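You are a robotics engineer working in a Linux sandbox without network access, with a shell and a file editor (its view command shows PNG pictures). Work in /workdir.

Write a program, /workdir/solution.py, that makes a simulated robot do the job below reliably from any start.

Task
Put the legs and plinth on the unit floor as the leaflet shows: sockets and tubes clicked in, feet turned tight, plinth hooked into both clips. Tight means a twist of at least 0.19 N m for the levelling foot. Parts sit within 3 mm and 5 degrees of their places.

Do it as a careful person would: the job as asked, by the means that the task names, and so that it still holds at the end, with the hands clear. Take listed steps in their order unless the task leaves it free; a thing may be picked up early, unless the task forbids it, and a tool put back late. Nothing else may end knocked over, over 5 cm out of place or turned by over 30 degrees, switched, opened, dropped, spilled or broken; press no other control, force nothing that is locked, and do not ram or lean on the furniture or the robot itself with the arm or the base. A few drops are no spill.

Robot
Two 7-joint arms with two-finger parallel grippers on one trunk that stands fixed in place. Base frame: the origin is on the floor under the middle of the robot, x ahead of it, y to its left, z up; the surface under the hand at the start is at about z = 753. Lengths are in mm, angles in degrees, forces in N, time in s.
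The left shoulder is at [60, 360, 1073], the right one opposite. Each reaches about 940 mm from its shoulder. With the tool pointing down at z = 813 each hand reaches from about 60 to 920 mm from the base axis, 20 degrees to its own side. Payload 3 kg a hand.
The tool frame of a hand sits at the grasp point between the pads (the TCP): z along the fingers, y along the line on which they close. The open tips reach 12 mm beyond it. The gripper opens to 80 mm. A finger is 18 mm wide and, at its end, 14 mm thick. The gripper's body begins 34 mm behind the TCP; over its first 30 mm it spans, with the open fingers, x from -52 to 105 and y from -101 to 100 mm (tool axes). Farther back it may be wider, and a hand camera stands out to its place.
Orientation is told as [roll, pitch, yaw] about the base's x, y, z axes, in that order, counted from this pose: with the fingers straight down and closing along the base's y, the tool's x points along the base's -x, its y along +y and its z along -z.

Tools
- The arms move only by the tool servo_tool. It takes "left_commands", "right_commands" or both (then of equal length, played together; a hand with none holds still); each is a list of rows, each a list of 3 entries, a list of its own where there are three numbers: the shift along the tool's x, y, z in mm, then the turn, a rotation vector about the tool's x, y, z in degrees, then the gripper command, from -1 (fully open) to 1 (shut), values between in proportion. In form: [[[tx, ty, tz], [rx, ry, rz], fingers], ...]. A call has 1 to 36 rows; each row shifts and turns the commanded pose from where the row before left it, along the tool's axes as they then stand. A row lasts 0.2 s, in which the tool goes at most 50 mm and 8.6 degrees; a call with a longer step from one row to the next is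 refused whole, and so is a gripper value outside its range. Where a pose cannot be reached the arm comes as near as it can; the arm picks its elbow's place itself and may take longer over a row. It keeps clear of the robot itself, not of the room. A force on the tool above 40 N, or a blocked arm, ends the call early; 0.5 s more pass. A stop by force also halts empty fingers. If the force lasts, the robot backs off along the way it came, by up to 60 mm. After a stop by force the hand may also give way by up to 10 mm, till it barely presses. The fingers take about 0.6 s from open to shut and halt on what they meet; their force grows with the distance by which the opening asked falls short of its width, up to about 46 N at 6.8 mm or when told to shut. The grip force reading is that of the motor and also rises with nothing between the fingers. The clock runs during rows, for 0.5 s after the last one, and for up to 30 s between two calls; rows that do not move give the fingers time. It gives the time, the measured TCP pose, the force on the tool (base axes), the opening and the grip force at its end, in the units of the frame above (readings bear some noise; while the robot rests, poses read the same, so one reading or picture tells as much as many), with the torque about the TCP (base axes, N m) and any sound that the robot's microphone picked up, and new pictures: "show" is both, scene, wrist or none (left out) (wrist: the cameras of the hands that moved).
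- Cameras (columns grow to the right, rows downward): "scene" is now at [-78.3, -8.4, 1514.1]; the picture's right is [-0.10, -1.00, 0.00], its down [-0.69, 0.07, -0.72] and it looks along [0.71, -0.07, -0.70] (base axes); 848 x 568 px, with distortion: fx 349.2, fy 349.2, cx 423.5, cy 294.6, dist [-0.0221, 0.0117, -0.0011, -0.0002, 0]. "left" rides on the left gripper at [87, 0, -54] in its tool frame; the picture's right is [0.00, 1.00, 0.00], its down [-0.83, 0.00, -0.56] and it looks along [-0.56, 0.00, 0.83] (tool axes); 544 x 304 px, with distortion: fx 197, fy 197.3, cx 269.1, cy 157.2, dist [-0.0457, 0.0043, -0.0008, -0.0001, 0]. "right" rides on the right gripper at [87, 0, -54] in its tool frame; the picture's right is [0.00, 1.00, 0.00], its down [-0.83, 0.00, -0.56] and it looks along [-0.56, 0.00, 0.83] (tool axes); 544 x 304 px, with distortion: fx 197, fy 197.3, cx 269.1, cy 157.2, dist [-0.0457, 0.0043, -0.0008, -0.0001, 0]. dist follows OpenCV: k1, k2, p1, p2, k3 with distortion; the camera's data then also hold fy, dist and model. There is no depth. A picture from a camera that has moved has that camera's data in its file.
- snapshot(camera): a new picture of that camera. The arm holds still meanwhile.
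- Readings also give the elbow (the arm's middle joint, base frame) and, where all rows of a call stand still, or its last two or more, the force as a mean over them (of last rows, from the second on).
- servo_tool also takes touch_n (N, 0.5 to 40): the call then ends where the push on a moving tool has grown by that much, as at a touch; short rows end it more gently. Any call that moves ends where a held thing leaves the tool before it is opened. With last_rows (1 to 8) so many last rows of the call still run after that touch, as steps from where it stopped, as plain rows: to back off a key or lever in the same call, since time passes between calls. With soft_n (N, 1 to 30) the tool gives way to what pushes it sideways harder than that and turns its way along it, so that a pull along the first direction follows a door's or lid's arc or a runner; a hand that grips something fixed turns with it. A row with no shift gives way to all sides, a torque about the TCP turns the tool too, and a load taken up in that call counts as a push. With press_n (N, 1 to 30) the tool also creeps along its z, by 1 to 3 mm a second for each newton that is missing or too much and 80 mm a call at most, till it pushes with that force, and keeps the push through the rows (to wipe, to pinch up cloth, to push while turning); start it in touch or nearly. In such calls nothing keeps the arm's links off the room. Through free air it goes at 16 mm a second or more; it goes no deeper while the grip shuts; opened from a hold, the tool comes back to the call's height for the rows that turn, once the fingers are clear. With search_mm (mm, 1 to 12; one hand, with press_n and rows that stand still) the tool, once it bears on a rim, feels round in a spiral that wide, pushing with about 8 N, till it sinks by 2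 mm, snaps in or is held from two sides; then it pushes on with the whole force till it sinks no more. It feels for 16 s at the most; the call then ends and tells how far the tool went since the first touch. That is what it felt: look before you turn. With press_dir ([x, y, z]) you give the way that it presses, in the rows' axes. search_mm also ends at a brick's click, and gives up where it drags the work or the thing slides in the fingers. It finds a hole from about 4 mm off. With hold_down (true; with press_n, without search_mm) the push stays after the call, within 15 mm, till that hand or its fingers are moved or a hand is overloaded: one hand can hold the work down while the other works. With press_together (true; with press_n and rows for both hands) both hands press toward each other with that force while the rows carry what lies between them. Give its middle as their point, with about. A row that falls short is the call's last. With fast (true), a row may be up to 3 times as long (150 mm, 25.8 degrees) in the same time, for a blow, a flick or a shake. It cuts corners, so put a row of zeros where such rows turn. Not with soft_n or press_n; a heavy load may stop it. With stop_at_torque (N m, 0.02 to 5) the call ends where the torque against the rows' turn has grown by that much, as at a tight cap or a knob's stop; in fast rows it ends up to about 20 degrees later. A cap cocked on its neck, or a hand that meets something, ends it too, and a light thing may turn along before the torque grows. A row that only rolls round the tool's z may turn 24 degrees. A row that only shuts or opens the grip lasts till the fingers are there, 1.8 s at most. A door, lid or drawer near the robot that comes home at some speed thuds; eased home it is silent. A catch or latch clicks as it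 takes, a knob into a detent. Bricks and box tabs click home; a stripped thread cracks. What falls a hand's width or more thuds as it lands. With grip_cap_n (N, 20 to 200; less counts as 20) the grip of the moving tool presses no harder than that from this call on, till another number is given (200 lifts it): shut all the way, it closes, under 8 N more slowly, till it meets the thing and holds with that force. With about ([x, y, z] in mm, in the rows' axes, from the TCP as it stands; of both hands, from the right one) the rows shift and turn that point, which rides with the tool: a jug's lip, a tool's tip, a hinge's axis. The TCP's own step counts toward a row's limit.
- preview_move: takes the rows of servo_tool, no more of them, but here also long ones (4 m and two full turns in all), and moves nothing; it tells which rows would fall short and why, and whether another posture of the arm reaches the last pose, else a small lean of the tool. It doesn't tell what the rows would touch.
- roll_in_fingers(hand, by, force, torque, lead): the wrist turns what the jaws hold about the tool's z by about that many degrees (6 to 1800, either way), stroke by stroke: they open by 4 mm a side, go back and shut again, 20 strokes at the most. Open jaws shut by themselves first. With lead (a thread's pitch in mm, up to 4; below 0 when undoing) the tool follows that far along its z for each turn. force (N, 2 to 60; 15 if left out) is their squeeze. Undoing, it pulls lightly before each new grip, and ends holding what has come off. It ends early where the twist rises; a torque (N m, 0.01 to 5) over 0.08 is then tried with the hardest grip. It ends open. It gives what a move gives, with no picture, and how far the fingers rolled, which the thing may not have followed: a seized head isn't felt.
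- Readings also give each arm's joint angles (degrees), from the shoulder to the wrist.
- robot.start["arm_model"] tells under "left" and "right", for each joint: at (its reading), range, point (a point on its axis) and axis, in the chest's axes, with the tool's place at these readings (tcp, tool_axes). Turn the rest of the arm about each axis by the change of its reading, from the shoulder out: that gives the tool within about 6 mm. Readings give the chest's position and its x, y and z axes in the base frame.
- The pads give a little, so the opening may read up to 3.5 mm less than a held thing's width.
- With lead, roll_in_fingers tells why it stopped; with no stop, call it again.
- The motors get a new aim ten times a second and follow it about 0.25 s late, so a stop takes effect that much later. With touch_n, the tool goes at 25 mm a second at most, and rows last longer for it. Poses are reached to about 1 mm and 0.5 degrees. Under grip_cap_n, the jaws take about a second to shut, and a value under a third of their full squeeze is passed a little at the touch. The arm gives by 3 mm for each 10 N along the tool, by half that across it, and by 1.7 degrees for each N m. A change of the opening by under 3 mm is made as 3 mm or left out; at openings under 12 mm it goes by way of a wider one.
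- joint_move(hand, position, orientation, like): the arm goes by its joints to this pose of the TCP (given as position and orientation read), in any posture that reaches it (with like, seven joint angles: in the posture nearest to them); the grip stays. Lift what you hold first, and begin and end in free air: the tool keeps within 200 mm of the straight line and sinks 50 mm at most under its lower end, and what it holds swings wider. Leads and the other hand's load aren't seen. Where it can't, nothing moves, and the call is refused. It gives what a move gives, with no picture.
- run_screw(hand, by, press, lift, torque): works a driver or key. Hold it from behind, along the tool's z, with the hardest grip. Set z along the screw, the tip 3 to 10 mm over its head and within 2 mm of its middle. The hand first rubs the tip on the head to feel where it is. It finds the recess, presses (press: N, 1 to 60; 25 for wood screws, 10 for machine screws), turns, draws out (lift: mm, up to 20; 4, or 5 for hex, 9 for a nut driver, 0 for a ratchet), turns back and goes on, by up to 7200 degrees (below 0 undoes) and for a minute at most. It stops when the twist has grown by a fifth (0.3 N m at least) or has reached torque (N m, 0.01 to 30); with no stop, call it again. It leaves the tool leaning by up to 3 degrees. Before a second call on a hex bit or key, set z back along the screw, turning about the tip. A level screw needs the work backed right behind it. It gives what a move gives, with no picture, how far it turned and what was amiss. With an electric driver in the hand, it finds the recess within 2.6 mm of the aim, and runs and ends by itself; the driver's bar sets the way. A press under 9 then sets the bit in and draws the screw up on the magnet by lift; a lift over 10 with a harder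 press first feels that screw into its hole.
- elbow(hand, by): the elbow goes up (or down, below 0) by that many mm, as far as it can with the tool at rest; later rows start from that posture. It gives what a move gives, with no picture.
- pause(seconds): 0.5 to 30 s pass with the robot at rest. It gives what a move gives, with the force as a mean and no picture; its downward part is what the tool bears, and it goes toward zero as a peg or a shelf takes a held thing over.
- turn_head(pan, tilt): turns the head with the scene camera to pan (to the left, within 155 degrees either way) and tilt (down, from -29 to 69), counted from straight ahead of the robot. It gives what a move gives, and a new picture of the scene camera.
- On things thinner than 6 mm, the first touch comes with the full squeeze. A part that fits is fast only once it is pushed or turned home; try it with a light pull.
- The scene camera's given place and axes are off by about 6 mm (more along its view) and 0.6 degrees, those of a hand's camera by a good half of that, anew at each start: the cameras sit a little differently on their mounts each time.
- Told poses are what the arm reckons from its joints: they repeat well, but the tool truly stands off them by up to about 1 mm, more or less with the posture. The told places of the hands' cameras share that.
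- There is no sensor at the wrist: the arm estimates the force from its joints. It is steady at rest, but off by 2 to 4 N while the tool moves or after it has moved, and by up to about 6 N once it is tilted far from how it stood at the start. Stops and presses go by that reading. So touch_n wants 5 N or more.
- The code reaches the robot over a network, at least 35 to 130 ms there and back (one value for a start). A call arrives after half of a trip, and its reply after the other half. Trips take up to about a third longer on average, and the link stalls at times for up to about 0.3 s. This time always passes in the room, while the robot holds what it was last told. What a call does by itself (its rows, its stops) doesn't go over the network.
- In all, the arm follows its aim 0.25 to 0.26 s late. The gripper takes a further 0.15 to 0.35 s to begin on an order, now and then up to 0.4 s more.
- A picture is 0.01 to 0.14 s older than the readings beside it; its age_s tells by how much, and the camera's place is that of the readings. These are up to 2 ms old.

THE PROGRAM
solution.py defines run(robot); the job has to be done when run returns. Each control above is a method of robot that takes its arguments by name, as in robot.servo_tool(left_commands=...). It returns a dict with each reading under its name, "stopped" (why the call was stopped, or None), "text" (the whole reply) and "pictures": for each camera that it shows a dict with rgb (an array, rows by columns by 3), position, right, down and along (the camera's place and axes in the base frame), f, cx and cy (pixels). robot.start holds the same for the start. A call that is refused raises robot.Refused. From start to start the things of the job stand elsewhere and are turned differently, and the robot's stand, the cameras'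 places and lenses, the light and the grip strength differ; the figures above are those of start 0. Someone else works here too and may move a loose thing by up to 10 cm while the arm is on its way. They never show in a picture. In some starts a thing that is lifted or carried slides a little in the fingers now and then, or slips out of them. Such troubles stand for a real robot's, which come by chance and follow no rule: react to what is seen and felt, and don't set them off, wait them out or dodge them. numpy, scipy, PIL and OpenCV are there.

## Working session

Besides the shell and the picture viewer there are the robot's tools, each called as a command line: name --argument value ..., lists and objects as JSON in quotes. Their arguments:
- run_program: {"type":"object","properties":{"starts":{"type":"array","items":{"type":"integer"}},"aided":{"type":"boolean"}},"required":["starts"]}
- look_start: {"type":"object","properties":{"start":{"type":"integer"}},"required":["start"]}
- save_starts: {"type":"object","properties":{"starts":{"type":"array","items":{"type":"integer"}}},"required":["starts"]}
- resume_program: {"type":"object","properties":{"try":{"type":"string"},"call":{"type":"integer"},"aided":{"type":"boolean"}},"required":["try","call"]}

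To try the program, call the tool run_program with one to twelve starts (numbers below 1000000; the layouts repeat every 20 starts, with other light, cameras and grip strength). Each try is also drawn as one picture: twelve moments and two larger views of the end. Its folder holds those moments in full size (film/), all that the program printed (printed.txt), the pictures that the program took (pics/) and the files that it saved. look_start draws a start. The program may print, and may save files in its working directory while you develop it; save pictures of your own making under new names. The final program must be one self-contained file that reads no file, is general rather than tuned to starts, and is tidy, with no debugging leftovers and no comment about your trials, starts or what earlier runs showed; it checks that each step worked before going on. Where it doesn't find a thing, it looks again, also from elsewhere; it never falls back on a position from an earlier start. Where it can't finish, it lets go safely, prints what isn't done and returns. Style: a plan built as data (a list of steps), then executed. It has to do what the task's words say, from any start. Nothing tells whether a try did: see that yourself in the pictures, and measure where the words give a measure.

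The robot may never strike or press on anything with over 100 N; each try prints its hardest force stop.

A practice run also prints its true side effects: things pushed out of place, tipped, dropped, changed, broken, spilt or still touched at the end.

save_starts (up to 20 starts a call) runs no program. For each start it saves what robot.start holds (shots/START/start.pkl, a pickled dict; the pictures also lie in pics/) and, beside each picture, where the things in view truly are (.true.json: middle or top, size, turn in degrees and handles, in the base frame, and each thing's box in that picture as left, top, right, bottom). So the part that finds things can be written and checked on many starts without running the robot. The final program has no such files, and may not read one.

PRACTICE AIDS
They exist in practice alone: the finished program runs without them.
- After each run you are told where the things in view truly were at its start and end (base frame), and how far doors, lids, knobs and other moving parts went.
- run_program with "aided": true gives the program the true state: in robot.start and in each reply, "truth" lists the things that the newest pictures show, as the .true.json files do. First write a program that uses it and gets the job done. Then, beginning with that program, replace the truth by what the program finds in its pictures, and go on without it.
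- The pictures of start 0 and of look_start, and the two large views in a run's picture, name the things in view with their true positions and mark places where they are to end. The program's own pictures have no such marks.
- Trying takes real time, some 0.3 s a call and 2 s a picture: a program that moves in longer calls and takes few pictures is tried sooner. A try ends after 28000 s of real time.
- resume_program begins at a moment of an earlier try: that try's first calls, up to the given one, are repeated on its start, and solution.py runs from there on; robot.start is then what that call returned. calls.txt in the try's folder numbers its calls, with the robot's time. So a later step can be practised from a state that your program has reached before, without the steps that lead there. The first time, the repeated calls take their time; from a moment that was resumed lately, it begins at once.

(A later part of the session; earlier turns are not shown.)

```bash
cd /workdir && cat src/20_vision.py
```

```text
# ---------------------------------------------------------------------------- seeing

FOUND = 0.55                    # the least share of an outline that has to lie on edges of the picture
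CONFIRMED = 0.33                # the same for a thing that is where it is expected
CLEARLY = 0.1                   # by how much a less likely pose has to suit the pictures better
FREE = (5, 5, 3, 4, 4, 10)      # the freedoms of a fit: along and about x, y, z
SLIDING, SHIFTING = (5, 5, 0, 0, 0, 10), (3, 3, 0, 0, 0, 0)
DIRECTIONS = circle(1, count=16)


class Trouble(Exception):
    """A step did not go as planned."""


def ramp(values, zero, one):
    return np.clip((values - zero) / (one - zero), 0, 1)


class Camera:
    """What has been learnt about a camera: how it shows white, and how it sits off its told place."""

    def __init__(self):
        self.white, self.fix = None, np.eye(4)


class View:
    def __init__(self, picture, camera, fingers=()):
        self.camera = camera
        self.matrix = np.array([[picture["f"], 0, picture["cx"]], [0, picture.get("fy", picture["f"]), picture["cy"]],
                                [0, 0, 1]])
        axes = np.column_stack([picture["right"], picture["down"], picture["along"]])
        self.told = frame(picture["position"], Rotation.from_matrix(axes).as_matrix())
        distortion = np.array(picture.get("dist", [0.0] * 5))
        self.rgb = cv2.undistort(picture["rgb"].astype(np.float32), self.matrix, distortion)
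        self.blind = np.full(self.rgb.shape[:2], np.inf, np.float32)
        for corners in fingers:
            self.paint(self.blind, corners, 0)
        self.blind = cv2.erode(self.blind, np.ones((3, 3)))

    @property
    def pose(self):
        return self.told @ self.camera.fix

    def project(self, points, pose=None):
        """Columns and rows of points, and their depths."""
        pose = self.pose if pose is None else pose
        scaled = (points - pose[:3, 3]) @ (pose[:3, :3] @ self.matrix.T)
        depth = np.maximum(scaled[..., 2], 5.0)
        return scaled[..., :2] / depth[..., None], scaled[..., 2]

    def paint(self, image, corners, value):
        pixels, depth = self.project(corners)
        if depth.min() > 5:
            hull = cv2.convexHull(np.round(pixels).astype(np.int32))
            mask = cv2.fillConvexPoly(np.zeros(image.shape, np.uint8), hull, 1)
            np.minimum(image, value, out=image, where=mask > 0)

    def colours(self, pixels):
        return np.stack([sample(self.rgb[..., channel], pixels, np.nan) for channel in range(3)], axis=-1)

    def likeness(self, colour):
        """For each pixel, from 0 to 1: how much it looks like that colour."""
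        rgb = cv2.GaussianBlur(self.rgb, (0, 0), 0.7) / self.camera.white.astype(np.float32)
        light = rgb.mean(axis=2)
        red, warm = (rgb[..., 0] - rgb[..., 1]) / (light + 0.05), (rgb[..., 0] - rgb[..., 2]) / (light + 0.05)
        reddish = ramp(red, 0.35, 0.65) * ramp(warm / np.maximum(red, 0.1), 1.7, 1.4)
        if colour == "red":
            return reddish
        if colour == "black":
            return ramp(light + 0.2 * warm, 0.45, 0.3) * (1 - reddish)
        plain = ramp(warm, 0.42, 0.25)
        if colour == "grey":
            return plain * ramp(light, 0.12, 0.24) * ramp(light + 2.5 * np.minimum(warm, 0.02), 1.0, 0.7)
        zero, one = {"dark": (0.8, 0.64), "white": (0.4, 0.6), "paper": (0.12, 0.26)}[colour]
        return plain * ramp(light, zero, one)


def sample(image, pixels, outside=0.0):
    return map_coordinates(image, [pixels[..., 1], pixels[..., 0]], order=1, cval=outside)


class Sight:
    """A view made ready to look for things of one colour among the other, known ones."""

    def __init__(self, view, colour, others):
        self.view, self.colour, self.likeness, self.response_cache = view, colour, view.likeness(colour), {}
        self.cover = np.minimum(view.blind, 1e4)        # for each pixel, the depth beyond which nothing is seen
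        for body in others:
            for solid in body.shape.solids:
                corners = carry(body.pose, solid.corners)
                depth = view.project(corners.mean(axis=0))[1] - 6
                view.paint(self.cover, corners, 0 if body.shape.colour == colour else depth)
        self.cover = cv2.erode(self.cover, np.ones((5, 5)))

    def shows(self, points):
        pixels, depth = self.view.project(points)
        return pixels, (depth > 5) & (depth < sample(self.cover, pixels.round()))

    def outline(self, body):
        """Points of a body on its outline, and the outward directions there."""
        points, outward, hulls = [], [], []
        for solid in body.shape.solids:
            corners = carry(body.pose, solid.corners)
            pixels = self.view.project(corners)[0]
            first = cv2.convexHull(pixels.astype(np.float32), returnPoints=False).ravel()
            second = np.roll(first, -1)
            sides = pixels[second] - pixels[first]
            normals, ends = unit(sides + 1e-9)[:, ::-1] * (1, -1), np.cumsum(length(sides))
            stations = np.linspace(0, ends[-1], int(np.clip(ends[-1] / 3, 8, 70)), endpoint=False)
            side = np.searchsorted(ends, stations, side="right")
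            back = ((ends[side] - stations) / length(sides)[side])[:, None]
            points.append(back * corners[first[side]] + (1 - back) * corners[second[side]])
            outward.append(normals[side])
            hulls.append((normals, (normals * pixels[first]).sum(axis=1)))
        points, outward = np.vstack(points), np.vstack(outward)
        beside = self.view.project(points)[0] + 1.5 * outward
        keep = np.all([(beside @ normals.T - offsets).max(axis=1) > 0 for normals, offsets in hulls], axis=0)
        keep &= points[:, 2] > body.ground - 1.5
        return points[keep], outward[keep]

    def borders(self, inside, outside):
        """How well the colours on the two sides of an edge suit the outline of the sought thing."""
        return inside * (1 - (0.35 if self.colour == "grey" else 0.75) * outside)

    @cached_property
    def sharp_responses(self):
        """For each outward direction and pixel, from 0 to 255: how much it looks like an outline."""
        smooth = cv2.GaussianBlur(self.view.rgb, (0, 0), 0.8) / self.view.camera.white.astype(np.float32)
        down, right = np.gradient(smooth, axis=(0, 1))
        slopes = [length(right * x + down * y) for x, y, _ in DIRECTIONS[:len(DIRECTIONS) // 2].tolist()] * 2
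        responses = []
        for k, direction in enumerate(DIRECTIONS):
            step = np.round(2.4 * direction[1::-1]).astype(int)
            sides = np.roll(self.likeness, step, (0, 1)), np.roll(self.likeness, -step, (0, 1))
            response = ramp(slopes[k] - slopes[k - len(slopes) // 4], 0.01, 0.05) * self.borders(*sides)
            responses.append(np.round(255 * response).astype(np.uint8))
        return responses

    def responses(self, slack):
        """The same for an outline within slack pixels."""
        if slack not in self.response_cache:
            disc = cv2.getStructuringElement(cv2.MORPH_ELLIPSE, (2 * slack + 1,) * 2)
            self.response_cache[slack] = np.array([cv2.blur(cv2.dilate(response, disc), (slack | 1,) * 2)
                                                   for response in self.sharp_responses])
        return self.response_cache[slack]

    def support(self, body, shifts, slack_mm):
        """For each shift of the body: how much of its outline the picture bears out, and how much of it shows."""
        points, outward = self.outline(body)
        pixels, shown = self.shows(points + shifts[:, None])
        slack = slack_mm * self.view.matrix[0, 0] / length(body.middle - self.view.pose[:3, 3])
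        responses = self.responses(int(np.clip(np.round(slack), 1, 10)))
        columns, rows = np.moveaxis(np.round(pixels * shown[..., None]).astype(int), -1, 0)
        borne = responses[np.argmax(outward @ DIRECTIONS[:, :2].T, axis=1), rows, columns] / 255
        return (borne * shown).sum(axis=1), shown.sum(axis=1) + 0.1 * len(points) + 1

    def edges(self, body, reach):
        """The outline's points that show, their outward directions, the edges that lie nearest, their strengths."""
        points, outward = self.outline(body)
        pixels, shown = self.shows(points)
        points, outward, pixels = points[shown], outward[shown], pixels[shown]
        offsets = np.arange(-reach - 2.5, reach + 2.6, 0.5)
        line = pixels[:, None] + outward[:, None] * offsets[:, None]
        colours, likeness = self.view.colours(line) / self.view.camera.white, sample(self.likeness, line)
        offsets = offsets[5:-5]
        slope = np.nan_to_num(length(colours[:, 6:-4] - colours[:, 4:-6]))
        fitting = self.borders(likeness[:, :-10], likeness[:, 10:])
        best = np.argmax(np.sqrt(slope) * fitting * (1 - 0.4 * (offsets / reach) ** 2), axis=1)
        near = np.abs(offsets - offsets[best, None]) <= 2
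        weights = near * np.maximum(slope - 0.6 * (near * slope).max(axis=1, keepdims=True), 0) + 1e-9 * near
        found = (weights * offsets).sum(axis=1) / weights.sum(axis=1)
        strength = (ramp(slope, 0.015, 0.045) * ramp(fitting, 0.1, 0.55))[np.arange(len(best)), best]
        return points, outward, pixels + outward * found[:, None], strength


def shift_onto(body, sights, shifts, slack_mm):
    """Moves the body by that one of the shifts which suits the pictures best, and tells how well."""
    borne, shown = np.sum([sight.support(body, shifts, slack_mm) for sight in sights], axis=0)
    best = np.argmax(borne / shown)
    body.pose = shifted(body.pose, shifts[best])
    return borne[best] / shown[best]


def fit(body, sights, freedom, axes=np.eye(3)):
    """Draws the body onto the edges in the pictures, and tells the share of its outline that then lies on them.

    Its freedom is how far it may be off, along and about the given axes."""
    start, pivot, freedom = body.pose, body.middle, np.array(freedom, float)

    def motion(amounts):
        move = amounts * freedom
        return frame(pivot + axes @ move[:3], turn(axes @ move[3:], 1)) @ frame(-pivot)

    def misses(amounts, marks, since):
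        step = motion(amounts) @ inverse(motion(since))
        return np.concatenate([((sight.view.project(carry(step, points))[0] - edge) * outward).sum(axis=1)
                               for sight, (points, outward, edge, _) in zip(sights, marks)])

    amounts = np.zeros(6)
    for reach in (6, 4, 3, 2):
        marks, since = [sight.edges(body, reach) for sight in sights], amounts
        strength = np.concatenate([mark[3] for mark in marks])
        amounts = least_squares(lambda a: np.r_[strength * np.arcsinh(misses(a, marks, since) / (0.25 * reach)) / 2, a],
                                amounts, method="lm", ftol=1e-3).x
        body.pose = motion(amounts) @ start
    return float((strength * ramp(np.abs(misses(amounts, marks, since)), 1.8, 0.8)).sum() / (len(strength) + 10))


def coloured_share(sights, points):
    """For each row of points: the share of those in view that have the sought colour."""
    total, count = 0, 0
    for sight in sights:
        pixels, shown = sight.shows(points)
        total, count = total + shown * sample(sight.likeness, pixels), count + shown
    return total.sum(axis=-1) / np.maximum(count.sum(axis=-1), points.shape[-2] / 2)


def likely_spots(sights, area, heights, size):
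    """Places in the area where the sought colour shows from all sides, the clearest first."""
    step = size / 8
    points = grid(spaced(area[0][0], area[1][0], step), spaced(area[0][1], area[1][1], step), heights)
    total, count = 0, 0
    for sight in sights:
        pixels, shown = sight.shows(points)
        total, count = total + shown * sample(sight.likeness, pixels), count + shown
    share = gaussian_filter(total / np.maximum(count, min(2, len(sights))), (3, 3, 0), mode="constant").max(axis=2)
    peaks = (share == maximum_filter(share, 7)) & (share > 0.25)
    return points[peaks][np.argsort(-share[peaks]), 0, :2]


def match(body, sights, freedom, axes=np.eye(3)):
    """Fits the body, and tells from 0 to 1 how well the pictures bear it out."""
    return (fit(body, sights, freedom, axes) + shift_onto(body, sights, np.zeros((1, 3)), 0)) / 2


def best_match(guesses, sights, spread, freedom, axes=np.eye(3)):
    """Of some guesses at one thing, each up to spread off along the first two axes, the best and how good it is."""
    ticks = np.linspace(-spread, spread, 11)
    shifts = grid(ticks, ticks, [0]).reshape(-1, 3) @ axes.T
    guesses = sorted(guesses, key=lambda guess: -shift_onto(guess, sights, shifts, spread / 8))[:14]
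    guesses = sorted(guesses, key=lambda guess: -shift_onto(guess, sights, shifts / 4, spread / 24))[:5]
    scores = [match(guess, sights, freedom, axes) for guess in guesses]
    return guesses[int(np.argmax(scores))], max(scores)


def match_expected(guesses, sights, spread, freedom, axes=np.eye(3), share=0.3):
    """As best_match, but keeps to the first guess, with a share of the freedom, unless another is clearly better."""
    expected = guesses[0].at(guesses[0].pose)
    quality = match(expected, sights, share * np.array(freedom), axes)
    other, better = best_match(guesses, sights, spread, freedom, axes)
    return (other, better) if better > quality + CLEARLY else (expected, quality)


def right_way_round(body, sights):
    """Flips a body whose outline is nearly the same both ways, where its dark marks say so."""
    def evidence(pose):
        total = 0.0
        for sight in sights:
            light = sight.view.rgb.mean(axis=2)
            points, outward = sight.outline(body)
            pixels, shown = sight.shows(points)
            for point, facing in body.shape.dark_marks:
                mark = carry(pose, point)
                pixel, seen = sight.shows(mark[None])
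                squareness = (pose[:3, :3] @ facing) @ unit(sight.view.pose[:3, 3] - mark)
                if seen[0] and squareness > 0.25 and shown.any():
                    own = np.median(sample(light, (pixels - 2.5 * outward)[shown]))
                    total += squareness * (0.75 - sample(light, pixel)[0] / own)
        return total

    if body.shape.dark_marks:
        body.pose = max(body.pose, body.pose @ body.shape.flip, key=evidence)


def settle(body, sights, levels):
    """Puts a body in the nearest of its ways to lie, unless the pictures clearly show it otherwise."""
    shape, middle, axes = body.shape, body.middle, body.pose[:3, :3]
    yaw = heading(axes[:, 2] if shape.round or shape.tilts[0] else axes[:, 0])
    if shape.round:
        axes = turn(Z, yaw) @ turn(Y, body.tilt)
        body.pose = frame(middle - axes @ shape.middle, axes)
    ways = [way for way in ways_to_lie(shape, middle[:2], levels, [yaw]) if abs(way.tilt - body.tilt) < 20]
    if ways:
        way, settled = best_match(ways, sights, 0.3 * shape.size, SLIDING)
        if settled > max(FOUND, match(body, sights, FREE) - 2 * CLEARLY):
            body.pose, body.ground = way.pose, way.ground


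def ways_to_lie(shape, spot, levels, yaws=None):
    """The poses that a loose thing may have at a spot: in its tray, or at rest on a top of one of the levels."""
    ways = [Body(shape, shape.resting((*spot, levels[0] - shape.sunk)), levels[0])] if shape.sunk else []
    for level, tilt in itertools.product(levels, shape.tilts):
        turns = [180] if shape.round and tilt % 180 == 0 else yaws or shape.yaws
        ways += [Body(shape, shape.resting((*spot, level), tilt, yaw), level) for yaw in turns]
    return ways


def ways_to_lean(shape, spot, levels):
    """The poses that a fallen thing may have where it leans on an edge or is wedged in a gap."""
    return [Body(shape, shape.resting((*spot, level), tilt, yaw), min(levels)) for level in np.linspace(*levels, 3)
            for tilt in range(15, 180 if shape.round else 50, 15) for yaw in shape.yaws]


def find(shapes, views, known, area, levels, guesses=(), fallen=False):
    """What the views show of these shapes, all of one colour, in an area or at the guesses; as (quality, body)."""
    sights = [Sight(view, shapes[0].colour, known) for view in views]
    size, found, kept = shapes[0].size, [], []
    heights = np.add(levels, 0.45 * np.ptp(shapes[0].corners[:, 2]))
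    for spot in likely_spots(sights, area, heights, size)[:14]:
        if all(quality < FOUND or body.distance(np.array([*spot, body.middle[2]])) > 5 for body, quality in found):
            ways = [way for shape in shapes for way in ways_to_lie(shape, spot, levels)]
            kinds = ([way for way in ways if way.tilt < 45], [way for way in ways if way.tilt > 45],
                     [way for shape in shapes if fallen for way in ways_to_lean(shape, spot, levels)])
            found += [best_match(alike, sights, 0.55 * size, FREE) for alike in kinds if alike]
    found += [best_match(list(guesses), sights, 6, FREE)] if guesses else []
    ranked = [(quality - CLEARLY * ramp(body.tilt, 8, 45), body) for body, quality in found if quality > FOUND]
    for quality, body in sorted(ranked, key=lambda entry: -entry[0]):
        if all(length(body.middle - other.middle) > 0.8 * size for _, other in kept):
            right_way_round(body, sights)
            settle(body, sights, levels)
            kept.append((quality, body))
    return kept


def white_of(views, floor):
    if not views:
        raise Trouble("no camera gets over the unit floor")
    points = carry(floor.pose, grid(spaced(-100, 100, 20), spaced(-100, 100, 20), [0]).reshape(-1, 3))
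    return np.nanmedian(np.vstack([view.colours(view.project(points)[0]) for view in views]), axis=0)


def calibrate(views, floor):
    """Corrects the floor's pose on its level and the cameras' mounts together, till all views agree on the holes."""
    sights = [Sight(view, "dark", []) for view in views]
    ticks = spaced(-56, 56, 4)
    shifts = grid(ticks, ticks, [0]).reshape(-1, 3)
    rough = max((Body(HOLE_PATTERN, spun(floor.pose, yaw)) for yaw in (0, 90)),
                key=lambda pattern: shift_onto(pattern, sights, shifts, 5)).pose
    marks = []
    for sight, place in itertools.product(sights, HOLES.values()):
        hole, quality = best_match([Body(HOLE, rough @ frame(place))], [sight], 10, SHIFTING)
        if quality > FOUND:
            marks.append((sight.view, place, sight.view.project(hole.middle)[0]))
    cameras = list(dict.fromkeys(view.camera for view in views))
    if any(sum(view.camera is camera for view, _, _ in marks) < 10 for camera in cameras):
        raise Trouble("the holes of the floor do not show")

    def misses(amounts):
        floor.pose = spun(shifted(rough, (*amounts[:2], 0)), amounts[2])
        mounts = amounts[3:].reshape(-1, 6)
        for camera, mount in zip(cameras, mounts):
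            camera.fix = frame(3 * mount[:3], turn(mount[3:], 0.4))
        return np.r_[np.concatenate([np.arcsinh((view.project(carry(floor.pose, place))[0] - pixel) / 0.4)
                                     for view, place, pixel in marks]), mounts.ravel()]

    solved = least_squares(misses, np.zeros(3 + 6 * len(cameras)))
    if np.median(np.abs(misses(solved.x))) > 1.5:
        raise Trouble("the views do not agree on the holes of the floor")

    # The holes look the same turned half round; the floor's edges tell the plinth's side, where the margin is wide.
    sights = [Sight(view, "white", []) for view in views]
    half_round = frame(2 * HOLE_PATTERN.middle * (1, 1, 0), turn(Z, 180))
    floor.pose = max(floor.pose, floor.pose @ half_round,
                     key=lambda pose: shift_onto(floor.at(pose), sights, np.zeros((1, 3)), 2))
```

```bash
cd /workdir && cat src/30_arm.py src/40_cell.py
```

```text
# ---------------------------------------------------------------------------- the arms

ROW_MM, CARRY_MM, GENTLE_MM, ROW_DEGREES, ROLL_DEGREES, MAX_ROWS = 45.0, 30.0, 12.0, 8.0, 23.0, 36
STILL = (np.zeros(3), np.zeros(3))
HAND = np.vstack([Box((-20, -102, -110), (20, 102, -34)).surface(17),       # housing
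                  Box((-52, -16, -83), (-29, 16, -47)).surface(16),         # box on its back
                  Box((80, -16, -80), (111, 16, -50)).surface(16),          # camera
                  Box((33, -5, -92), (80, 5, -68)).surface(16),             # its stalk
                  circle(46, -110, 16), circle(88, -120, 24)])              # flange and handle
HAND_ROOM = Shape("hand", "white", [Box((-52, -102, -130), (111, 102, -34)), Drum(110, -330, -130)])
FINGERTIP = 12
PAD = Box((-9, 0, -6), (9, 14, FINGERTIP))
FINGER = np.vstack([PAD.surface(7), *(grid((-10, 0, 10), (outer - 8, outer), [z]).reshape(-1, 3)
                                      for outer, z in ((18, -12), (22, -17), (26, -23), (26, -32)))])
FINGER_OUTLINES = [PAD.corners,
                   np.vstack([Box((-9, 6, -6), (9, 16, 12)).corners, Box((-11, 10, -40), (11, 40, -22)).corners])]
CAMERA_AT, CLEAR_VIEW = np.array([87, 0, -54]), turn(Y, -24) @ Z            # in the tool's frame


def both_fingers(points, opening):
    one = points + Y * opening / 2
    return [one, one * (1, -1, 1)]


class Arm:
    def __init__(self, cell, name):
        self.cell, self.robot, self.name = cell, cell.robot, name
        self.side = 1 if name == "left" else -1
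        start = self.robot.start
        model = start["arm_model"][name]
        point, axis = np.array(model["point"]), np.array(model["axis"])
        self.shoulder = np.array(start["chest position"]) + point[0] @ np.array(start["chest axes"])
        self.span = length(point[3] - point[1]) + length(point[5] - point[3])
        to_tcp = np.array(model["tcp"]) - point[5]
        self.hand_length, self.wrist_offset = abs(to_tcp @ axis[6]), length(np.cross(to_tcp, axis[6]))
        self.twist_range = np.sort(-self.side * np.array(model["range"][6])) + (14, -14)
        self.posture, self.camera = self.read("joint angles").tolist(), Camera()
        self.aim = self.pose                            # the commanded pose
        self.asked_opening = float(self.read("opening"))
        self.held, self.grip = None, None               # the part in the fingers, and how it lies in them

    def read(self, what):
        return np.array(self.cell.reading[f"{self.name}_{what}"], float)

    @property
    def pose(self):
        angles = Rotation.from_euler("xyz", self.read("orientation"), degrees=True)
        return frame(self.read("position"), angles.as_matrix() @ FINGERS_DOWN)

    def look(self):
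        picture = self.robot.snapshot(camera=self.name)["pictures"][self.name]
        return View(picture, self.camera, [carry(self.pose, finger) for outline in FINGER_OUTLINES
                                           for finger in both_fingers(outline, self.read("opening"))])

    # -- what the arm can reach; these take one pose or an array of them

    def wrist(self, pose):
        along = pose[..., :3, 2]
        flange = pose[..., :3, 3] - self.hand_length * along
        return flange + self.wrist_offset * unit(np.cross(np.cross(along, self.shoulder - flange), along))

    def spare_reach(self, pose):
        return self.span - length(self.wrist(pose) - self.shoulder)

    def twist(self, pose):
        """The last joint's angle: how far the tool is turned about its z from camera-toward-shoulder."""
        toward = np.einsum("...i,...ij->...j", self.shoulder - pose[..., :3, 3], pose[..., :3, :3])
        middle = self.twist_range.mean()
        return middle + wrap(-heading(toward) - middle)

    def strain(self, pose):
        """How awkward a pose is; infinite where it is out of reach."""
        lean, twist, spare = angle_between(pose[..., :3, 2], -Z), self.twist(pose), self.spare_reach(pose)
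        within = (lean < 55) & (spare > 0.5) & (twist > self.twist_range[0]) & (twist < self.twist_range[1])
        return np.where(within, (lean / 20) ** 2 + (twist / 100) ** 2 + 30 / (np.abs(spare) + 10), np.inf)

    # -- poses and the room that they take

    def posed(self, position, direction=-Z, twist=0.0):
        position = np.asarray(position, float)
        return spun(frame(position, axes_along(direction, self.shoulder - position)), twist)

    def leaning(self, position, lean, twist):
        outward = unit((position - self.shoulder) * (1, 1, 0))
        return self.posed(position, turn(np.cross(outward, Z), lean) @ -Z, twist)

    def viewing(self, target, distance, lean, twist):
        """The pose from which the camera has the target in the clear part of its picture."""
        axes = self.leaning(target, lean, twist)[:3, :3]
        return frame(target - axes @ (CAMERA_AT + distance * CLEAR_VIEW), axes)

    def room(self, poses, opening, obstacles):
        """The least distance from the hand to the obstacles; the fingers, better known, may come 5 mm closer."""
        hand = np.vstack([np.vstack([carry(pose, HAND), self.wrist(pose) + circle(55, -68, 8)]) for pose in poses])
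        fingers = np.vstack([carry(pose, finger) for pose in poses for finger in both_fingers(FINGER, opening)])
        return min(clearance(hand, obstacles), clearance(fingers, obstacles) + 5)

    def load_passes(self, poses, obstacles):
        if not self.held:
            return True
        load = [carry(pose @ inverse(self.grip.pose), self.held.shape.surface) for pose in poses]
        return clearance(np.vstack(load), obstacles) >= 10

    def crossing(self, start, goal, height):
        """Poses from over start to over goal; the last joint turns the way that it has room for."""
        first, last = self.twist(start), self.twist(goal)
        count = 1 + int(max(length((goal - start)[:2, 3]) / (CARRY_MM - 2),
                            max(length(difference(start, goal)[1]), abs(last - first)) / (ROW_DEGREES - 1)))
        poses = []
        for share in np.linspace(0, 1, count + 1):
            mix = (1 - share) * start + share * goal
            pose = self.posed((*mix[:2, 3], height), mix[:3, 2], (1 - share) * first + share * last)
            inward = unit((self.shoulder - pose[:3, 3]) * (1, 1, 0))
            poses.append(shifted(pose, 1.1 * max(0.0, -self.spare_reach(pose)) * inward))
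        return poses

    def can_reach(self, *goals):
        """Asks the robot whether the arm gets to these poses, one after the other."""
        poses = [self.aim]
        for goal in goals:
            poses += self.crossing(poses[-1], goal, goal[2, 3] + 60)[4::4] + [goal]
        rows = self.rows([difference(a, b) for a, b in zip(poses, poses[1:])])
        return "fall short" not in self.robot.preview_move(**rows)["text"]

    # -- moving

    def rows(self, steps):
        fingers = float(np.clip(1 - self.asked_opening / 40, -1, 1))
        return {self.name + "_commands": [[shift.tolist(), rotation.tolist(), fingers] for shift, rotation in steps]}

    def send(self, steps, **options):
        """Plays steps of (shift, turn) with the grip as it is asked now, and tells why they stopped, if they did."""
        reply = self.cell.reading = self.robot.servo_tool(**self.rows(steps), **options)
        self.cell.heard += str(reply.get("heard", ""))
        for shift, rotation in steps:
            self.aim = self.aim @ frame(shift, turn(rotation, 1))
        if reply["stopped"] or "press_n" in options:
            self.aim = self.pose
        if self.held:
            self.held.pose = self.pose @ inverse(self.grip.pose)
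            if "left the tool" in str(reply["stopped"]) or self.read("opening") < self.grip.width / 2:
                part, self.held = self.held, None
                self.cell.lose(part, f"the {part.shape.name} slipped out of the {self.name} hand")
        return reply["stopped"]

    def set_opening(self, opening):
        if opening != self.asked_opening:
            self.asked_opening = opening
            self.send([STILL])

    def steps_through(self, poses, row_mm):
        here, steps = self.aim, []
        for goal in poses:
            shift, rotation = difference(here, goal)
            count = int(np.ceil(max(length(shift) / row_mm, length(rotation) / ROW_DEGREES, 0.1)))
            steps += [(shift @ turn(rotation, k / count) / count, rotation / count) for k in range(count)]
            here = goal
        return steps

    def glide(self, *poses, row_mm=None, within=1.5):
        """Straight lines through free air, and corrections where the last pose is missed by more than within."""
        for _ in range(3):
            steps = self.steps_through(poses, row_mm or (CARRY_MM if self.held else ROW_MM)) + [STILL]
            for first in range(0, len(steps), MAX_ROWS):
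                stopped = self.send(steps[first:first + MAX_ROWS])
                if stopped:
                    raise Trouble(f"the {self.name} arm was stopped on its way ({stopped})")
            miss = max(map(length, difference(self.pose, poses[-1])))
            if miss < within:
                return
            self.aim, poses = self.pose, poses[-1:]
        if miss > 3:
            raise Trouble(f"the {self.name} arm does not reach its aim")

    def travel(self, goal, row_mm=None):
        """Up, across and down to the goal, as low as the things on the bench allow."""
        start, obstacles = self.aim, self.cell.obstacles(self)
        lowest = max(start[2, 3], goal[2, 3])
        for height in np.arange(lowest, lowest + 300, 10):
            poses = self.crossing(start, goal, height)
            if self.room(poses, self.read("opening"), obstacles) > 14 and self.load_passes(poses, obstacles):
                first, last = ([pose] if height > end[2, 3] + 1 else []
                               for pose, end in ((poses[0], start), (poses[-1], goal)))
                return self.glide(*first, *poses[1:-1], *last, goal, row_mm=row_mm)
        raise Trouble(f"there is no free way for the {self.name} arm")

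    def is_wound_up(self):
        """Over many moves the shoulder can twist round, and its first joint then runs into its end."""
        return abs(self.read("joint angles")[2]) > 60

    def park(self):
        """Takes the hand out to the side, where there is room to unwind the arm."""
        rest = self.posed(self.shoulder + (540, self.side * 300, -50))
        if length(self.aim[:3, 3] - rest[:3, 3]) > 30:
            self.travel(rest)
        if self.is_wound_up():
            self.cell.reading = self.robot.joint_move(hand=self.name, position=self.read("position").tolist(),
                                                      orientation=self.read("orientation").tolist(), like=self.posture)
            self.aim = self.pose

    def look_round(self, target, stations):
        """Views of a spot from stations of (distance, lean, twist), or from as near to them as the arm can get."""
        views = []
        for distance, lean, twist in stations:
            poses = (self.viewing(target, distance + back, lean + more, twist)
                     for back in (0, 60) for more in (0, 15, 30))
            pose = next((pose for pose in poses if self.spare_reach(pose) > 15
                         and self.room([pose], self.read("opening"), self.cell.obstacles(self)) > 25
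                         and self.can_reach(pose)), None)
            if pose is not None:
                self.travel(pose)
                views.append(self.look())
        return views

    # -- touching

    def creep(self, goal, force):
        """Goes slowly to the goal, and tells whether a touch of that force stopped it."""
        return self.send(self.steps_through([goal], 5.0) + [STILL], touch_n=force)

    def feel(self, depth, force=7):
        return self.creep(shifted(self.aim, -depth * Z), force)

    def press(self, force, steps=(STILL,) * 3, **options):
        """Pushes straight down, however the hand leans."""
        return self.send(steps, press_n=force, press_dir=(-Z @ self.pose[:3, :3]).tolist(), **options)

    def sink(self, force):
        """Goes down under that push till it gets no further."""
        for _ in range(6):
            before = self.pose[2, 3]
            self.press(force, (STILL,) * 7)
            if self.pose[2, 3] > before - 1.5:
                return

    def push(self, force):
        """Presses on what it touches already, and gives way sideways so that nothing jams."""
        self.press(force, (STILL,) * 8, soft_n=3)

    def ease(self):
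        """Takes back a push, so that the hand stays where it is when the fingers open."""
        if self.read("contact_force")[2] > 7:
            self.press(4, (STILL,) * 5, soft_n=4)

    def roll(self, degrees, row_degrees=ROLL_DEGREES, **options):
        count = int(np.ceil(abs(degrees) / row_degrees + 1e-6))
        return self.send([(np.zeros(3), Z * degrees / count)] * count + [STILL], **options)


# ---------------------------------------------------------------------------- what is known of the bench

ROUGH_LEVEL = 753                                   # of the work's top, till a hand has felt it
WORK_AREA = ((350, -600), (1000, 600))
OVER_FLOOR = ((270, 0, -105), (270, 30, -60), (330, 0, 0), (225, 0, 20), (270, 30, 60), (270, 0, 105))
SURVEY = ((300, 10, 70), (300, 10, 0), (300, 10, -70))
SECOND_SURVEY = ((240, 25, -100), (240, 0, 30), (240, 25, 100))
CLOSE_BY = ((190, 10, -60), (190, 10, 60))
BETWEEN_LEGS = ((-14, 0, 0), (-45, 0, 0), (30, 0, 0), (-14, 45, 0), (-14, -45, 0))


def around(spot, reach):
    return spot[:2] - reach, spot[:2] + reach


class Cell:
    def __init__(self, robot):
        self.robot, self.reading = robot, robot.start
        self.arms = [Arm(self, "left"), Arm(self, "right")]
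        self.floor = None
        self.boards, self.fixtures = [], []         # bench, floor and trays; clamps and leaflet
        self.free_spots = []                        # where a part can be laid down for a new grip
        self.plinth_rest = None                     # the same for the plinth, out of the hands' way
        self.loose, self.lost, self.fitted = [], [], {}
        self.in_work, self.taken_from = None, None  # the part taken last, and where it lay
        self.last_arm = None                        # the arm that took it
        self.missed = []                            # tool poses at which a grasp failed
        self.heard = ""                             # the sounds since that part was offered to its place
        self.turned = dict.fromkeys(HOLES, 0.0)     # how far each foot has been screwed in
        self.aimed = set()                          # the corners whose clips are known to point to the plinth's side

    @property
    def levels(self):
        return [self.floor.pose[2, 3], self.floor.pose[2, 3] - BOARD]

    @property
    def things(self):
        return self.fixtures + self.loose + list(self.fitted.values())

    def other(self, arm):
        return self.arms[1 - self.arms.index(arm)]

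    def obstacles(self, arm):
        other_hand = Body(HAND_ROOM, self.other(arm).pose)
        return [body for body in self.boards + self.things if body is not arm.held] + [other_hand]

    def use(self, arm):
        self.other(arm).park()
        if arm.is_wound_up():
            arm.park()
        return arm

    def nearest_arm(self, spot):
        return self.use(min(self.arms, key=lambda arm: length(spot - arm.shoulder)))

    def seat(self, shape, corner):
        return shifted(self.floor.pose @ frame(PLACES[corner]), Z * shape.seat)

    def note_fitted(self, part, corner):
        self.loose.remove(part)
        self.fitted[part.shape, corner] = part
        self.heard = ""

    def lose(self, part, how):
        self.loose.remove(part)
        self.lost.append(part)
        raise Trouble(how)

    def add_board(self, low, high):
        self.boards.append(Body(Shape("board", "wood", [Box(tuple(low), tuple(high))]), self.floor.pose))

    # -- looking

    def sights(self, body, views):
        if not views:
            raise Trouble(f"no camera gets near enough to the {body.shape.name}")
        others = [thing for thing in self.things if thing is not body]
        return [Sight(view, body.shape.colour, others) for view in views]

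    def measure(self, body, views, spread=6, freedom=SLIDING):
        """The pose in which the views show a body close to where it is thought to be, or None."""
        seen, quality = match_expected([body.at(body.pose)], self.sights(body, views), spread, freedom,
                                       share=0.15 if body.shape is PLINTH else 0.3)
        return seen.pose if quality > CONFIRMED else None

    def missing(self, shape):
        return NEEDED[shape] - sum(thing.shape is shape for thing in self.things)

    def take_stock(self, looks):
        """Adds the missing parts that show best in these looks, each of (views, area)."""
        for shapes in ([PLINTH], [SOCKET, FOOT], [TUBE], [CLIP]):
            shapes = [shape for shape in shapes if self.missing(shape)]
            found = [entry for views, area in looks if shapes and views for entry in
                     find(shapes, views, self.things, area, self.levels, self.half_fitted(shapes), bool(self.lost))]
            for _, part in sorted(found, key=lambda entry: -entry[0]):
                if self.missing(part.shape) and all(length(part.middle - twin.middle) > 15 for twin in self.loose):
                    self.loose.append(part)

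    def half_fitted(self, shapes):
        """Where a lost part would be if it had dropped into the place that it was meant for."""
        return [Body(part.shape, spun(shifted(self.seat(part.shape, corner), Z * rise), yaw), self.levels[0])
                for part in self.lost for corner in (["front"] if part.shape is PLINTH else HOLES)
                for rise in (2, 7, 12) for yaw in ([0] if part.shape.round else part.shape.yaws)
                if part.shape in shapes and (part.shape, corner) not in self.fitted]

    def search(self, spots):
        """Looks for missing parts round each spot in turn, then once more from elsewhere."""
        spots = [*spots, *carry(self.floor.pose, [(x, y, 0) for x in (-70, 90) for y in (0, 280, -280)])]
        for stations, spot in itertools.product((SURVEY, SECOND_SURVEY), spots):
            if not any(map(self.missing, NEEDED)):
                break
            arm, before = self.nearest_arm(spot), list(self.loose)
            self.take_stock([(arm.look_round(spot, stations), around(spot, 220))])
            for part in [part for part in self.loose if part not in before]:
                self.inspect(part)
        if any(map(self.missing, NEEDED)):
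            raise Trouble("cannot find " + " and ".join(f"a {shape.name}" for shape in NEEDED if self.missing(shape)))
        self.lost.clear()

    def search_for_lost(self):
        self.search([np.r_[part.middle[:2], self.levels[0]] for part in self.lost])

    def inspect(self, part):
        """Takes a close look at a part seen from afar, and strikes it off if it is not there."""
        views = self.nearest_arm(part.middle).look_round(part.middle, CLOSE_BY)
        self.in_work = part
        if views:
            self.loose.remove(part)
            found = find([part.shape], views, self.things, around(part.middle, 30), self.levels, [part], fallen=True)
            for _, seen in found[:1]:
                self.loose.append(seen)
                self.in_work = seen


def feel_level(arm, spot):
    """The height of the top at a spot, felt with the fingertips."""
    start = arm.posed(spot + Z * (FINGERTIP + 30))
    arm.travel(start)
    if not arm.feel(55):
        raise Trouble("the fingers do not feel the unit floor")
    level = arm.pose[2, 3] - FINGERTIP
    arm.glide(start)
    return level


def find_floor(cell):
    """Finds the floor roughly from the head, then exactly by touch and hand cameras; notes what stands round it."""
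    for arm in cell.arms:
        arm.park()
    for pan in (0, 30, -30):
        scene = View(cell.robot.turn_head(pan=pan, tilt=45)["pictures"]["scene"], Camera())
        lightness = scene.rgb.min(axis=2)
        scene.camera.white = np.median(scene.rgb[lightness >= np.percentile(lightness, 95)], axis=0)
        found = find([FLOOR], [scene], [], WORK_AREA, [ROUGH_LEVEL - BOARD])
        if found:
            break
    else:
        raise Trouble("cannot find the unit floor")
    floor, views = found[0][1], {}
    scene.camera.white, from_head = white_of([scene], floor), floor.middle
    level = feel_level(cell.nearest_arm(from_head), np.r_[from_head[:2], ROUGH_LEVEL])
    floor.pose = frame((*from_head[:2], level), turn(Z, heading(floor.pose[:3, 0])))
    for arm in cell.arms:
        views[arm] = cell.use(arm).look_round(floor.pose[:3, 3], OVER_FLOOR)
        arm.camera.white = white_of(views[arm], floor)
    calibrate(sum(views.values(), []), floor)
    cell.floor, cell.boards, floor.ground = floor, [floor], floor.pose[2, 3] - BOARD
    cell.add_board((-3000, -3000, -100), (3000, 3000, -BOARD))
    seen, true = unit(carry(inverse(scene.told), [from_head, floor.middle]))
    scene.camera.fix = frame(axes=turn(np.cross(seen, true), np.degrees(1)))
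    leaflets = find([LEAFLET], [scene], [floor], around(floor.middle + 300 * X, 350), [floor.ground])[:1]
    clamps = find([CLAMP], sum(views.values(), [])[2::3], [], around(floor.middle, 200), [floor.ground])[:2]
    cell.fixtures = [body for _, body in leaflets + clamps]


def find_parts(cell):
    """Each hand looks over its side of the bench; the parts on each side mark out a tray."""
    spots = {arm: cell.floor.pose[:3, 3] + Y * arm.side * 320 for arm in reversed(cell.arms)}
    cell.take_stock([(cell.use(arm).look_round(spot, SURVEY), around(spot, 220)) for arm, spot in spots.items()])
    cell.search([])
    for side in (1, -1):
        corners = [carry(inverse(cell.floor.pose) @ part.pose, part.shape.corners) for part in cell.loose]
        corners = [points for points in corners if side * points[:, 1].mean() > 0]
        if corners:
            flat = np.vstack(corners)[:, :2]
            cell.add_board((*flat.min(axis=0) - 20, -BOARD), (*flat.max(axis=0) + 20, 0))
    sockets = np.array(sorted((*part.middle[:2], cell.levels[0]) for part in cell.loose if part.shape is SOCKET))
    cell.free_spots = [*carry(cell.floor.pose, BETWEEN_LEGS), *(sockets[1:] + sockets[:-1]) / 2]
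    cell.plinth_rest = next(part for part in cell.loose if part.shape is PLINTH).pose @ frame(-70 * X)
```

```bash
cd /workdir && cat src/50_moves.py
```

```text
# ---------------------------------------------------------------------------- taking and putting

HOVER = 36.0                                        # how high over a part or a place the hand stops to look


@dataclass
class Move:
    arm: Arm
    part: Body
    grip: Grip
    goal: np.ndarray                                # the pose that the part is taken to
    fits: bool                                      # that pose is its place, not a rest

    def is_possible(self):
        pick = [] if self.arm.held else [self.part.pose @ self.grip.pose]
        return self.arm.cell.use(self.arm).can_reach(*pick, self.goal @ self.grip.pose)


def above(tool, rise):
    """The tool's pose raised in the plane between its fingers, so that they pass clear of what is between them."""
    closing = tool[:3, 1]
    return shifted(tool, rise * (Z - closing[2] * closing))


def rests(cell, shape):
    """Poses in which a part can be left for a new grip, with their costs: the more upright the better."""
    if shape is PLINTH:
        return [(0, cell.plinth_rest)]
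    return [(tilt / 3 + index / 2 + (0 if shape.round else abs(wrap(yaw)) / 15),
             shape.resting(spot, tilt, yaw + heading(cell.floor.pose[:3, 0])))
            for index, spot in enumerate(cell.free_spots)
            for tilt in shape.tilts + shape.drops for yaw in ALL_ROUND]


def moves(cell, parts, others, seats=None):
    """The ways to take one of the parts to one of the seats, or else to a rest, that have room among the others.

    The least awkward ones come first."""
    goals = [(0, seat) for seat in seats] if seats else rests(cell, parts[0].shape)
    options, roomy = [], {}
    for arm, part in itertools.product(cell.arms, parts):
        usable = [arm.grip] if arm.held is part else [] if cell.other(arm).held is part else part.shape.grips
        usable = [grip for grip in usable if grip.fits or not seats]
        holds = np.array([grip.pose for grip in usable]).reshape(-1, 4, 4)
        picks, puts = part.pose @ holds, np.array([pose for _, pose in goals]) @ holds[:, None]
        level = np.abs(picks[:, 2, 1]) < (0.7 if part.shape is PLINTH else 0.1)     # the fingers close level enough
        taking = np.where(level, arm.strain(picks) + [grip.back / 2 for grip in usable], np.inf)
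        taking = np.where(arm.held is part, 0, taking)
        putting = np.where(np.abs(puts[..., 2, 1]) < 0.2, arm.strain(puts), np.inf)
        costs = taking[:, None] + putting + [cost if tilt_of(pose) < part.tilt + 5 else np.inf for cost, pose in goals]
        options += [(costs[i, j], Move(arm, part, usable[i], goals[j][1], bool(seats)))
                    for i, j in np.argwhere(np.isfinite(costs))]

    def has_room(move, pose, bodies):
        key = (move.arm, move.grip.opening, pose.round(1).tobytes(), len(bodies))
        if key not in roomy:
            poses = [above(pose, rise) for rise in (0, 18, 36, 60)]
            roomy[key] = move.arm.room(poses, move.grip.opening, bodies) > 6.5
        return roomy[key]

    for _, move in sorted(options, key=lambda option: option[0]):
        part, pick = move.part, move.part.pose @ move.grip.pose
        bodies = [body for body in others if body is not part]
        untried = all(max(map(length, difference(pick, tried))) > 20 for tried in cell.missed)
        can_take = move.arm.held is part or (untried and has_room(move, pick, bodies + [part]))
        if can_take and has_room(move, move.goal @ move.grip.pose, bodies):
            in_the_way = [body for body in bodies if body in (cell.loose if seats else cell.things)]
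            if clearance(carry(move.goal, part.shape.surface), in_the_way) > (2 if seats else 8):
                yield move


def choose_move(cell, parts, seats):
    """Straight to a seat if a grip suits both ends of the way. Else to a rest that brings the part nearer to that."""
    others = cell.boards + cell.things

    def onward(move, seats):
        return moves(cell, [move.part.at(move.goal)], [body for body in others if body is not move.part], seats)

    def rights(move):
        return tilt_of(move.goal) < move.part.tilt - 20

    def rights_next(move):
        return any(map(rights, itertools.islice(onward(move, None), 1)))

    def first_possible(candidates):
        return next(filter(Move.is_possible, itertools.islice(candidates, 40)), None)

    direct, to_rests = first_possible(moves(cell, parts, others, seats)), {}
    if direct:
        return direct
    for move in moves(cell, parts, others):
        way_to_lie = move.goal[:, 2:] if move.part.shape.round else move.goal
        to_rests.setdefault(tuple(way_to_lie.round(2).ravel()), move)
        if len(to_rests) == 40:
            break
    preferences = (lambda move: any(onward(move, seats)), rights, rights_next, None)
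    return next(filter(None, (first_possible(filter(wish, to_rests.values())) for wish in preferences)), None)


def grasp(cell, arm, part, grip):
    """From above a part: goes down with open fingers and shuts them on it."""
    pick = part.pose @ grip.pose
    cell.missed.append(pick)
    arm.glide(above(pick, HOVER - 8), within=0.6)
    arm.creep(pick, 12)
    if length((arm.pose - pick)[:3, 3]) > 4:
        cell.lose(part, f"the fingers do not get down to the {part.shape.name}")
    arm.set_opening(0)
    if abs(arm.read("opening") - grip.width) > 3.5:
        arm.set_opening(grip.opening)
        cell.lose(part, f"the fingers did not get hold of the {part.shape.name}")
    cell.missed.clear()
    cell.last_arm, cell.taken_from = arm, part.pose
    slid = difference(pick, arm.pose)[0] * (1, 0, 1)            # closing fingers leave no error along their own line
    arm.held, arm.grip, part.ground = part, replace(grip, pose=grip.pose @ frame(slid)), -np.inf


def take(cell, move):
    """Looks whether the part is still there, grips it and lifts it."""
    arm, part, grip = cell.use(move.arm), move.part, move.grip
    cell.in_work = part
    arm.set_opening(grip.opening)
    arm.travel(above(part.pose @ grip.pose, HOVER))
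    seen = cell.measure(part, [arm.look()])
    if seen is None or length(part.at(seen).middle - part.middle) > 8:
        cell.lose(part, f"the {part.shape.name} is no longer where it was")
    part.pose = seen
    grasp(cell, arm, part, grip)
    arm.glide(shifted(arm.aim, Z * HOVER))


def measure_grip(cell, arm, views):
    """Sees how the held part lies in the fingers: it may have slid along them or tipped between them."""
    part, tool = arm.held, arm.pose
    axes = axes_along(tool[:3, 1], np.cross(part.pose[:3, 2], tool[:3, 1]))
    guesses = [part.at(tool @ frame(axes=turn(Y, tip)) @ inverse(arm.grip.pose)) for tip in (0, -12, 12, -24, 24)]
    if part.shape is PLINTH:
        guesses += [part.at(part.pose @ frame(Y * slide)) for slide in range(-80, 81, 16)]
    matcher = best_match if part.shape is PLINTH else match_expected
    seen, quality = matcher(guesses, cell.sights(part, views), 10, (4, 4, 1.5, 0, 5, 5), axes)
    if quality < CONFIRMED:
        raise Trouble(f"cannot see how the {part.shape.name} lies in the hand")
    part.pose, arm.grip = seen.pose, replace(arm.grip, pose=inverse(seen.pose) @ tool)


def release(arm):
    arm.ease()
    arm.held = None
    arm.set_opening(arm.grip.opening)
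    arm.glide(above(arm.aim, HOVER))


def lay_down(cell, move):
    arm = move.arm
    arm.travel(shifted(move.goal @ arm.grip.pose, Z * HOVER))
    arm.glide(shifted(move.goal @ arm.grip.pose, Z * 10))
    arm.feel(14)
    move.part.ground = cell.levels[0]
    move.part.pose[2, 3] = move.goal[2, 3]
    release(arm)


def let_go(cell):
    """Lays down what is held, at a rest or else where it came from."""
    for arm in cell.arms:
        if arm.held:
            back = Move(arm, arm.held, arm.grip, cell.taken_from, fits=False)
            lay_down(cell, next(moves(cell, [arm.held], cell.boards + cell.things), back))


def draw_clear(cell, part):
    """With shut fingers on its top, draws a part that no grip can take toward a spot where one can."""
    others = [body for body in cell.boards + cell.things if body is not part]
    points = carry(part.pose, part.shape.surface)
    top = np.r_[part.middle[:2], points[:, 2].max() + FINGERTIP]
    for shift in np.vstack([circle(40, count=8), circle(70, count=8)]) @ -cell.floor.pose[:3, :3].T:
        slides = clearance(np.vstack([points + shift / 2, points + shift]), others) > clearance(points, others, 0) - 2
        far_from_edge = (part.middle + shift - cell.floor.middle)[0] > -130
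        if slides and far_from_edge and any(moves(cell, [part.at(shifted(part.pose, shift))], others)):
            for lean, twist, arm in itertools.product((0, 15, 30), (0, 30, -30, 60, -60, 90, -90), cell.arms):
                start = arm.leaning(top, lean, twist)
                way = np.array([shifted(start, share * shift + Z * rise) for share in (0, 0.5, 1) for rise in (-8, 30)])
                if arm.strain(way).max() < 8 and arm.room(way, 0, others) > 6.5 and cell.use(arm).can_reach(start):
                    arm.set_opening(0)
                    arm.travel(shifted(start, Z * 15))
                    if arm.feel(35):
                        arm.press(7, arm.steps_through([shifted(arm.aim, shift)], 8))
                    cell.lose(part, f"the {part.shape.name} had to be drawn clear")


def fetch(cell, shape, seats):
    """Takes a part for one of these poses, if need be by way of rests, and returns its last move."""
    for _ in range(8):
        cell.search_for_lost()
        parts = [part for part in cell.loose if part.shape is shape]
        choices = [[part] for part in parts if part is cell.in_work]
        if not any(arm.held for arm in cell.arms):      # fallen parts go first, while there is still room round them
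            choices += [[part] for part in parts if part.tilt > 10 and part is not cell.in_work] + [parts]
        move = next(filter(None, (choose_move(cell, choice, seats) for choice in choices)), None)
        if not move:
            if parts and not any(arm.held for arm in cell.arms):
                draw_clear(cell, parts[0])
            raise Trouble(f"there is no way to take a {shape.name} to its place")
        if not move.arm.held:
            take(cell, move)
        if move.fits:
            return move
        lay_down(cell, move)
        cell.inspect(move.part)
    raise Trouble(f"no grip on the {shape.name} suits its place")
```

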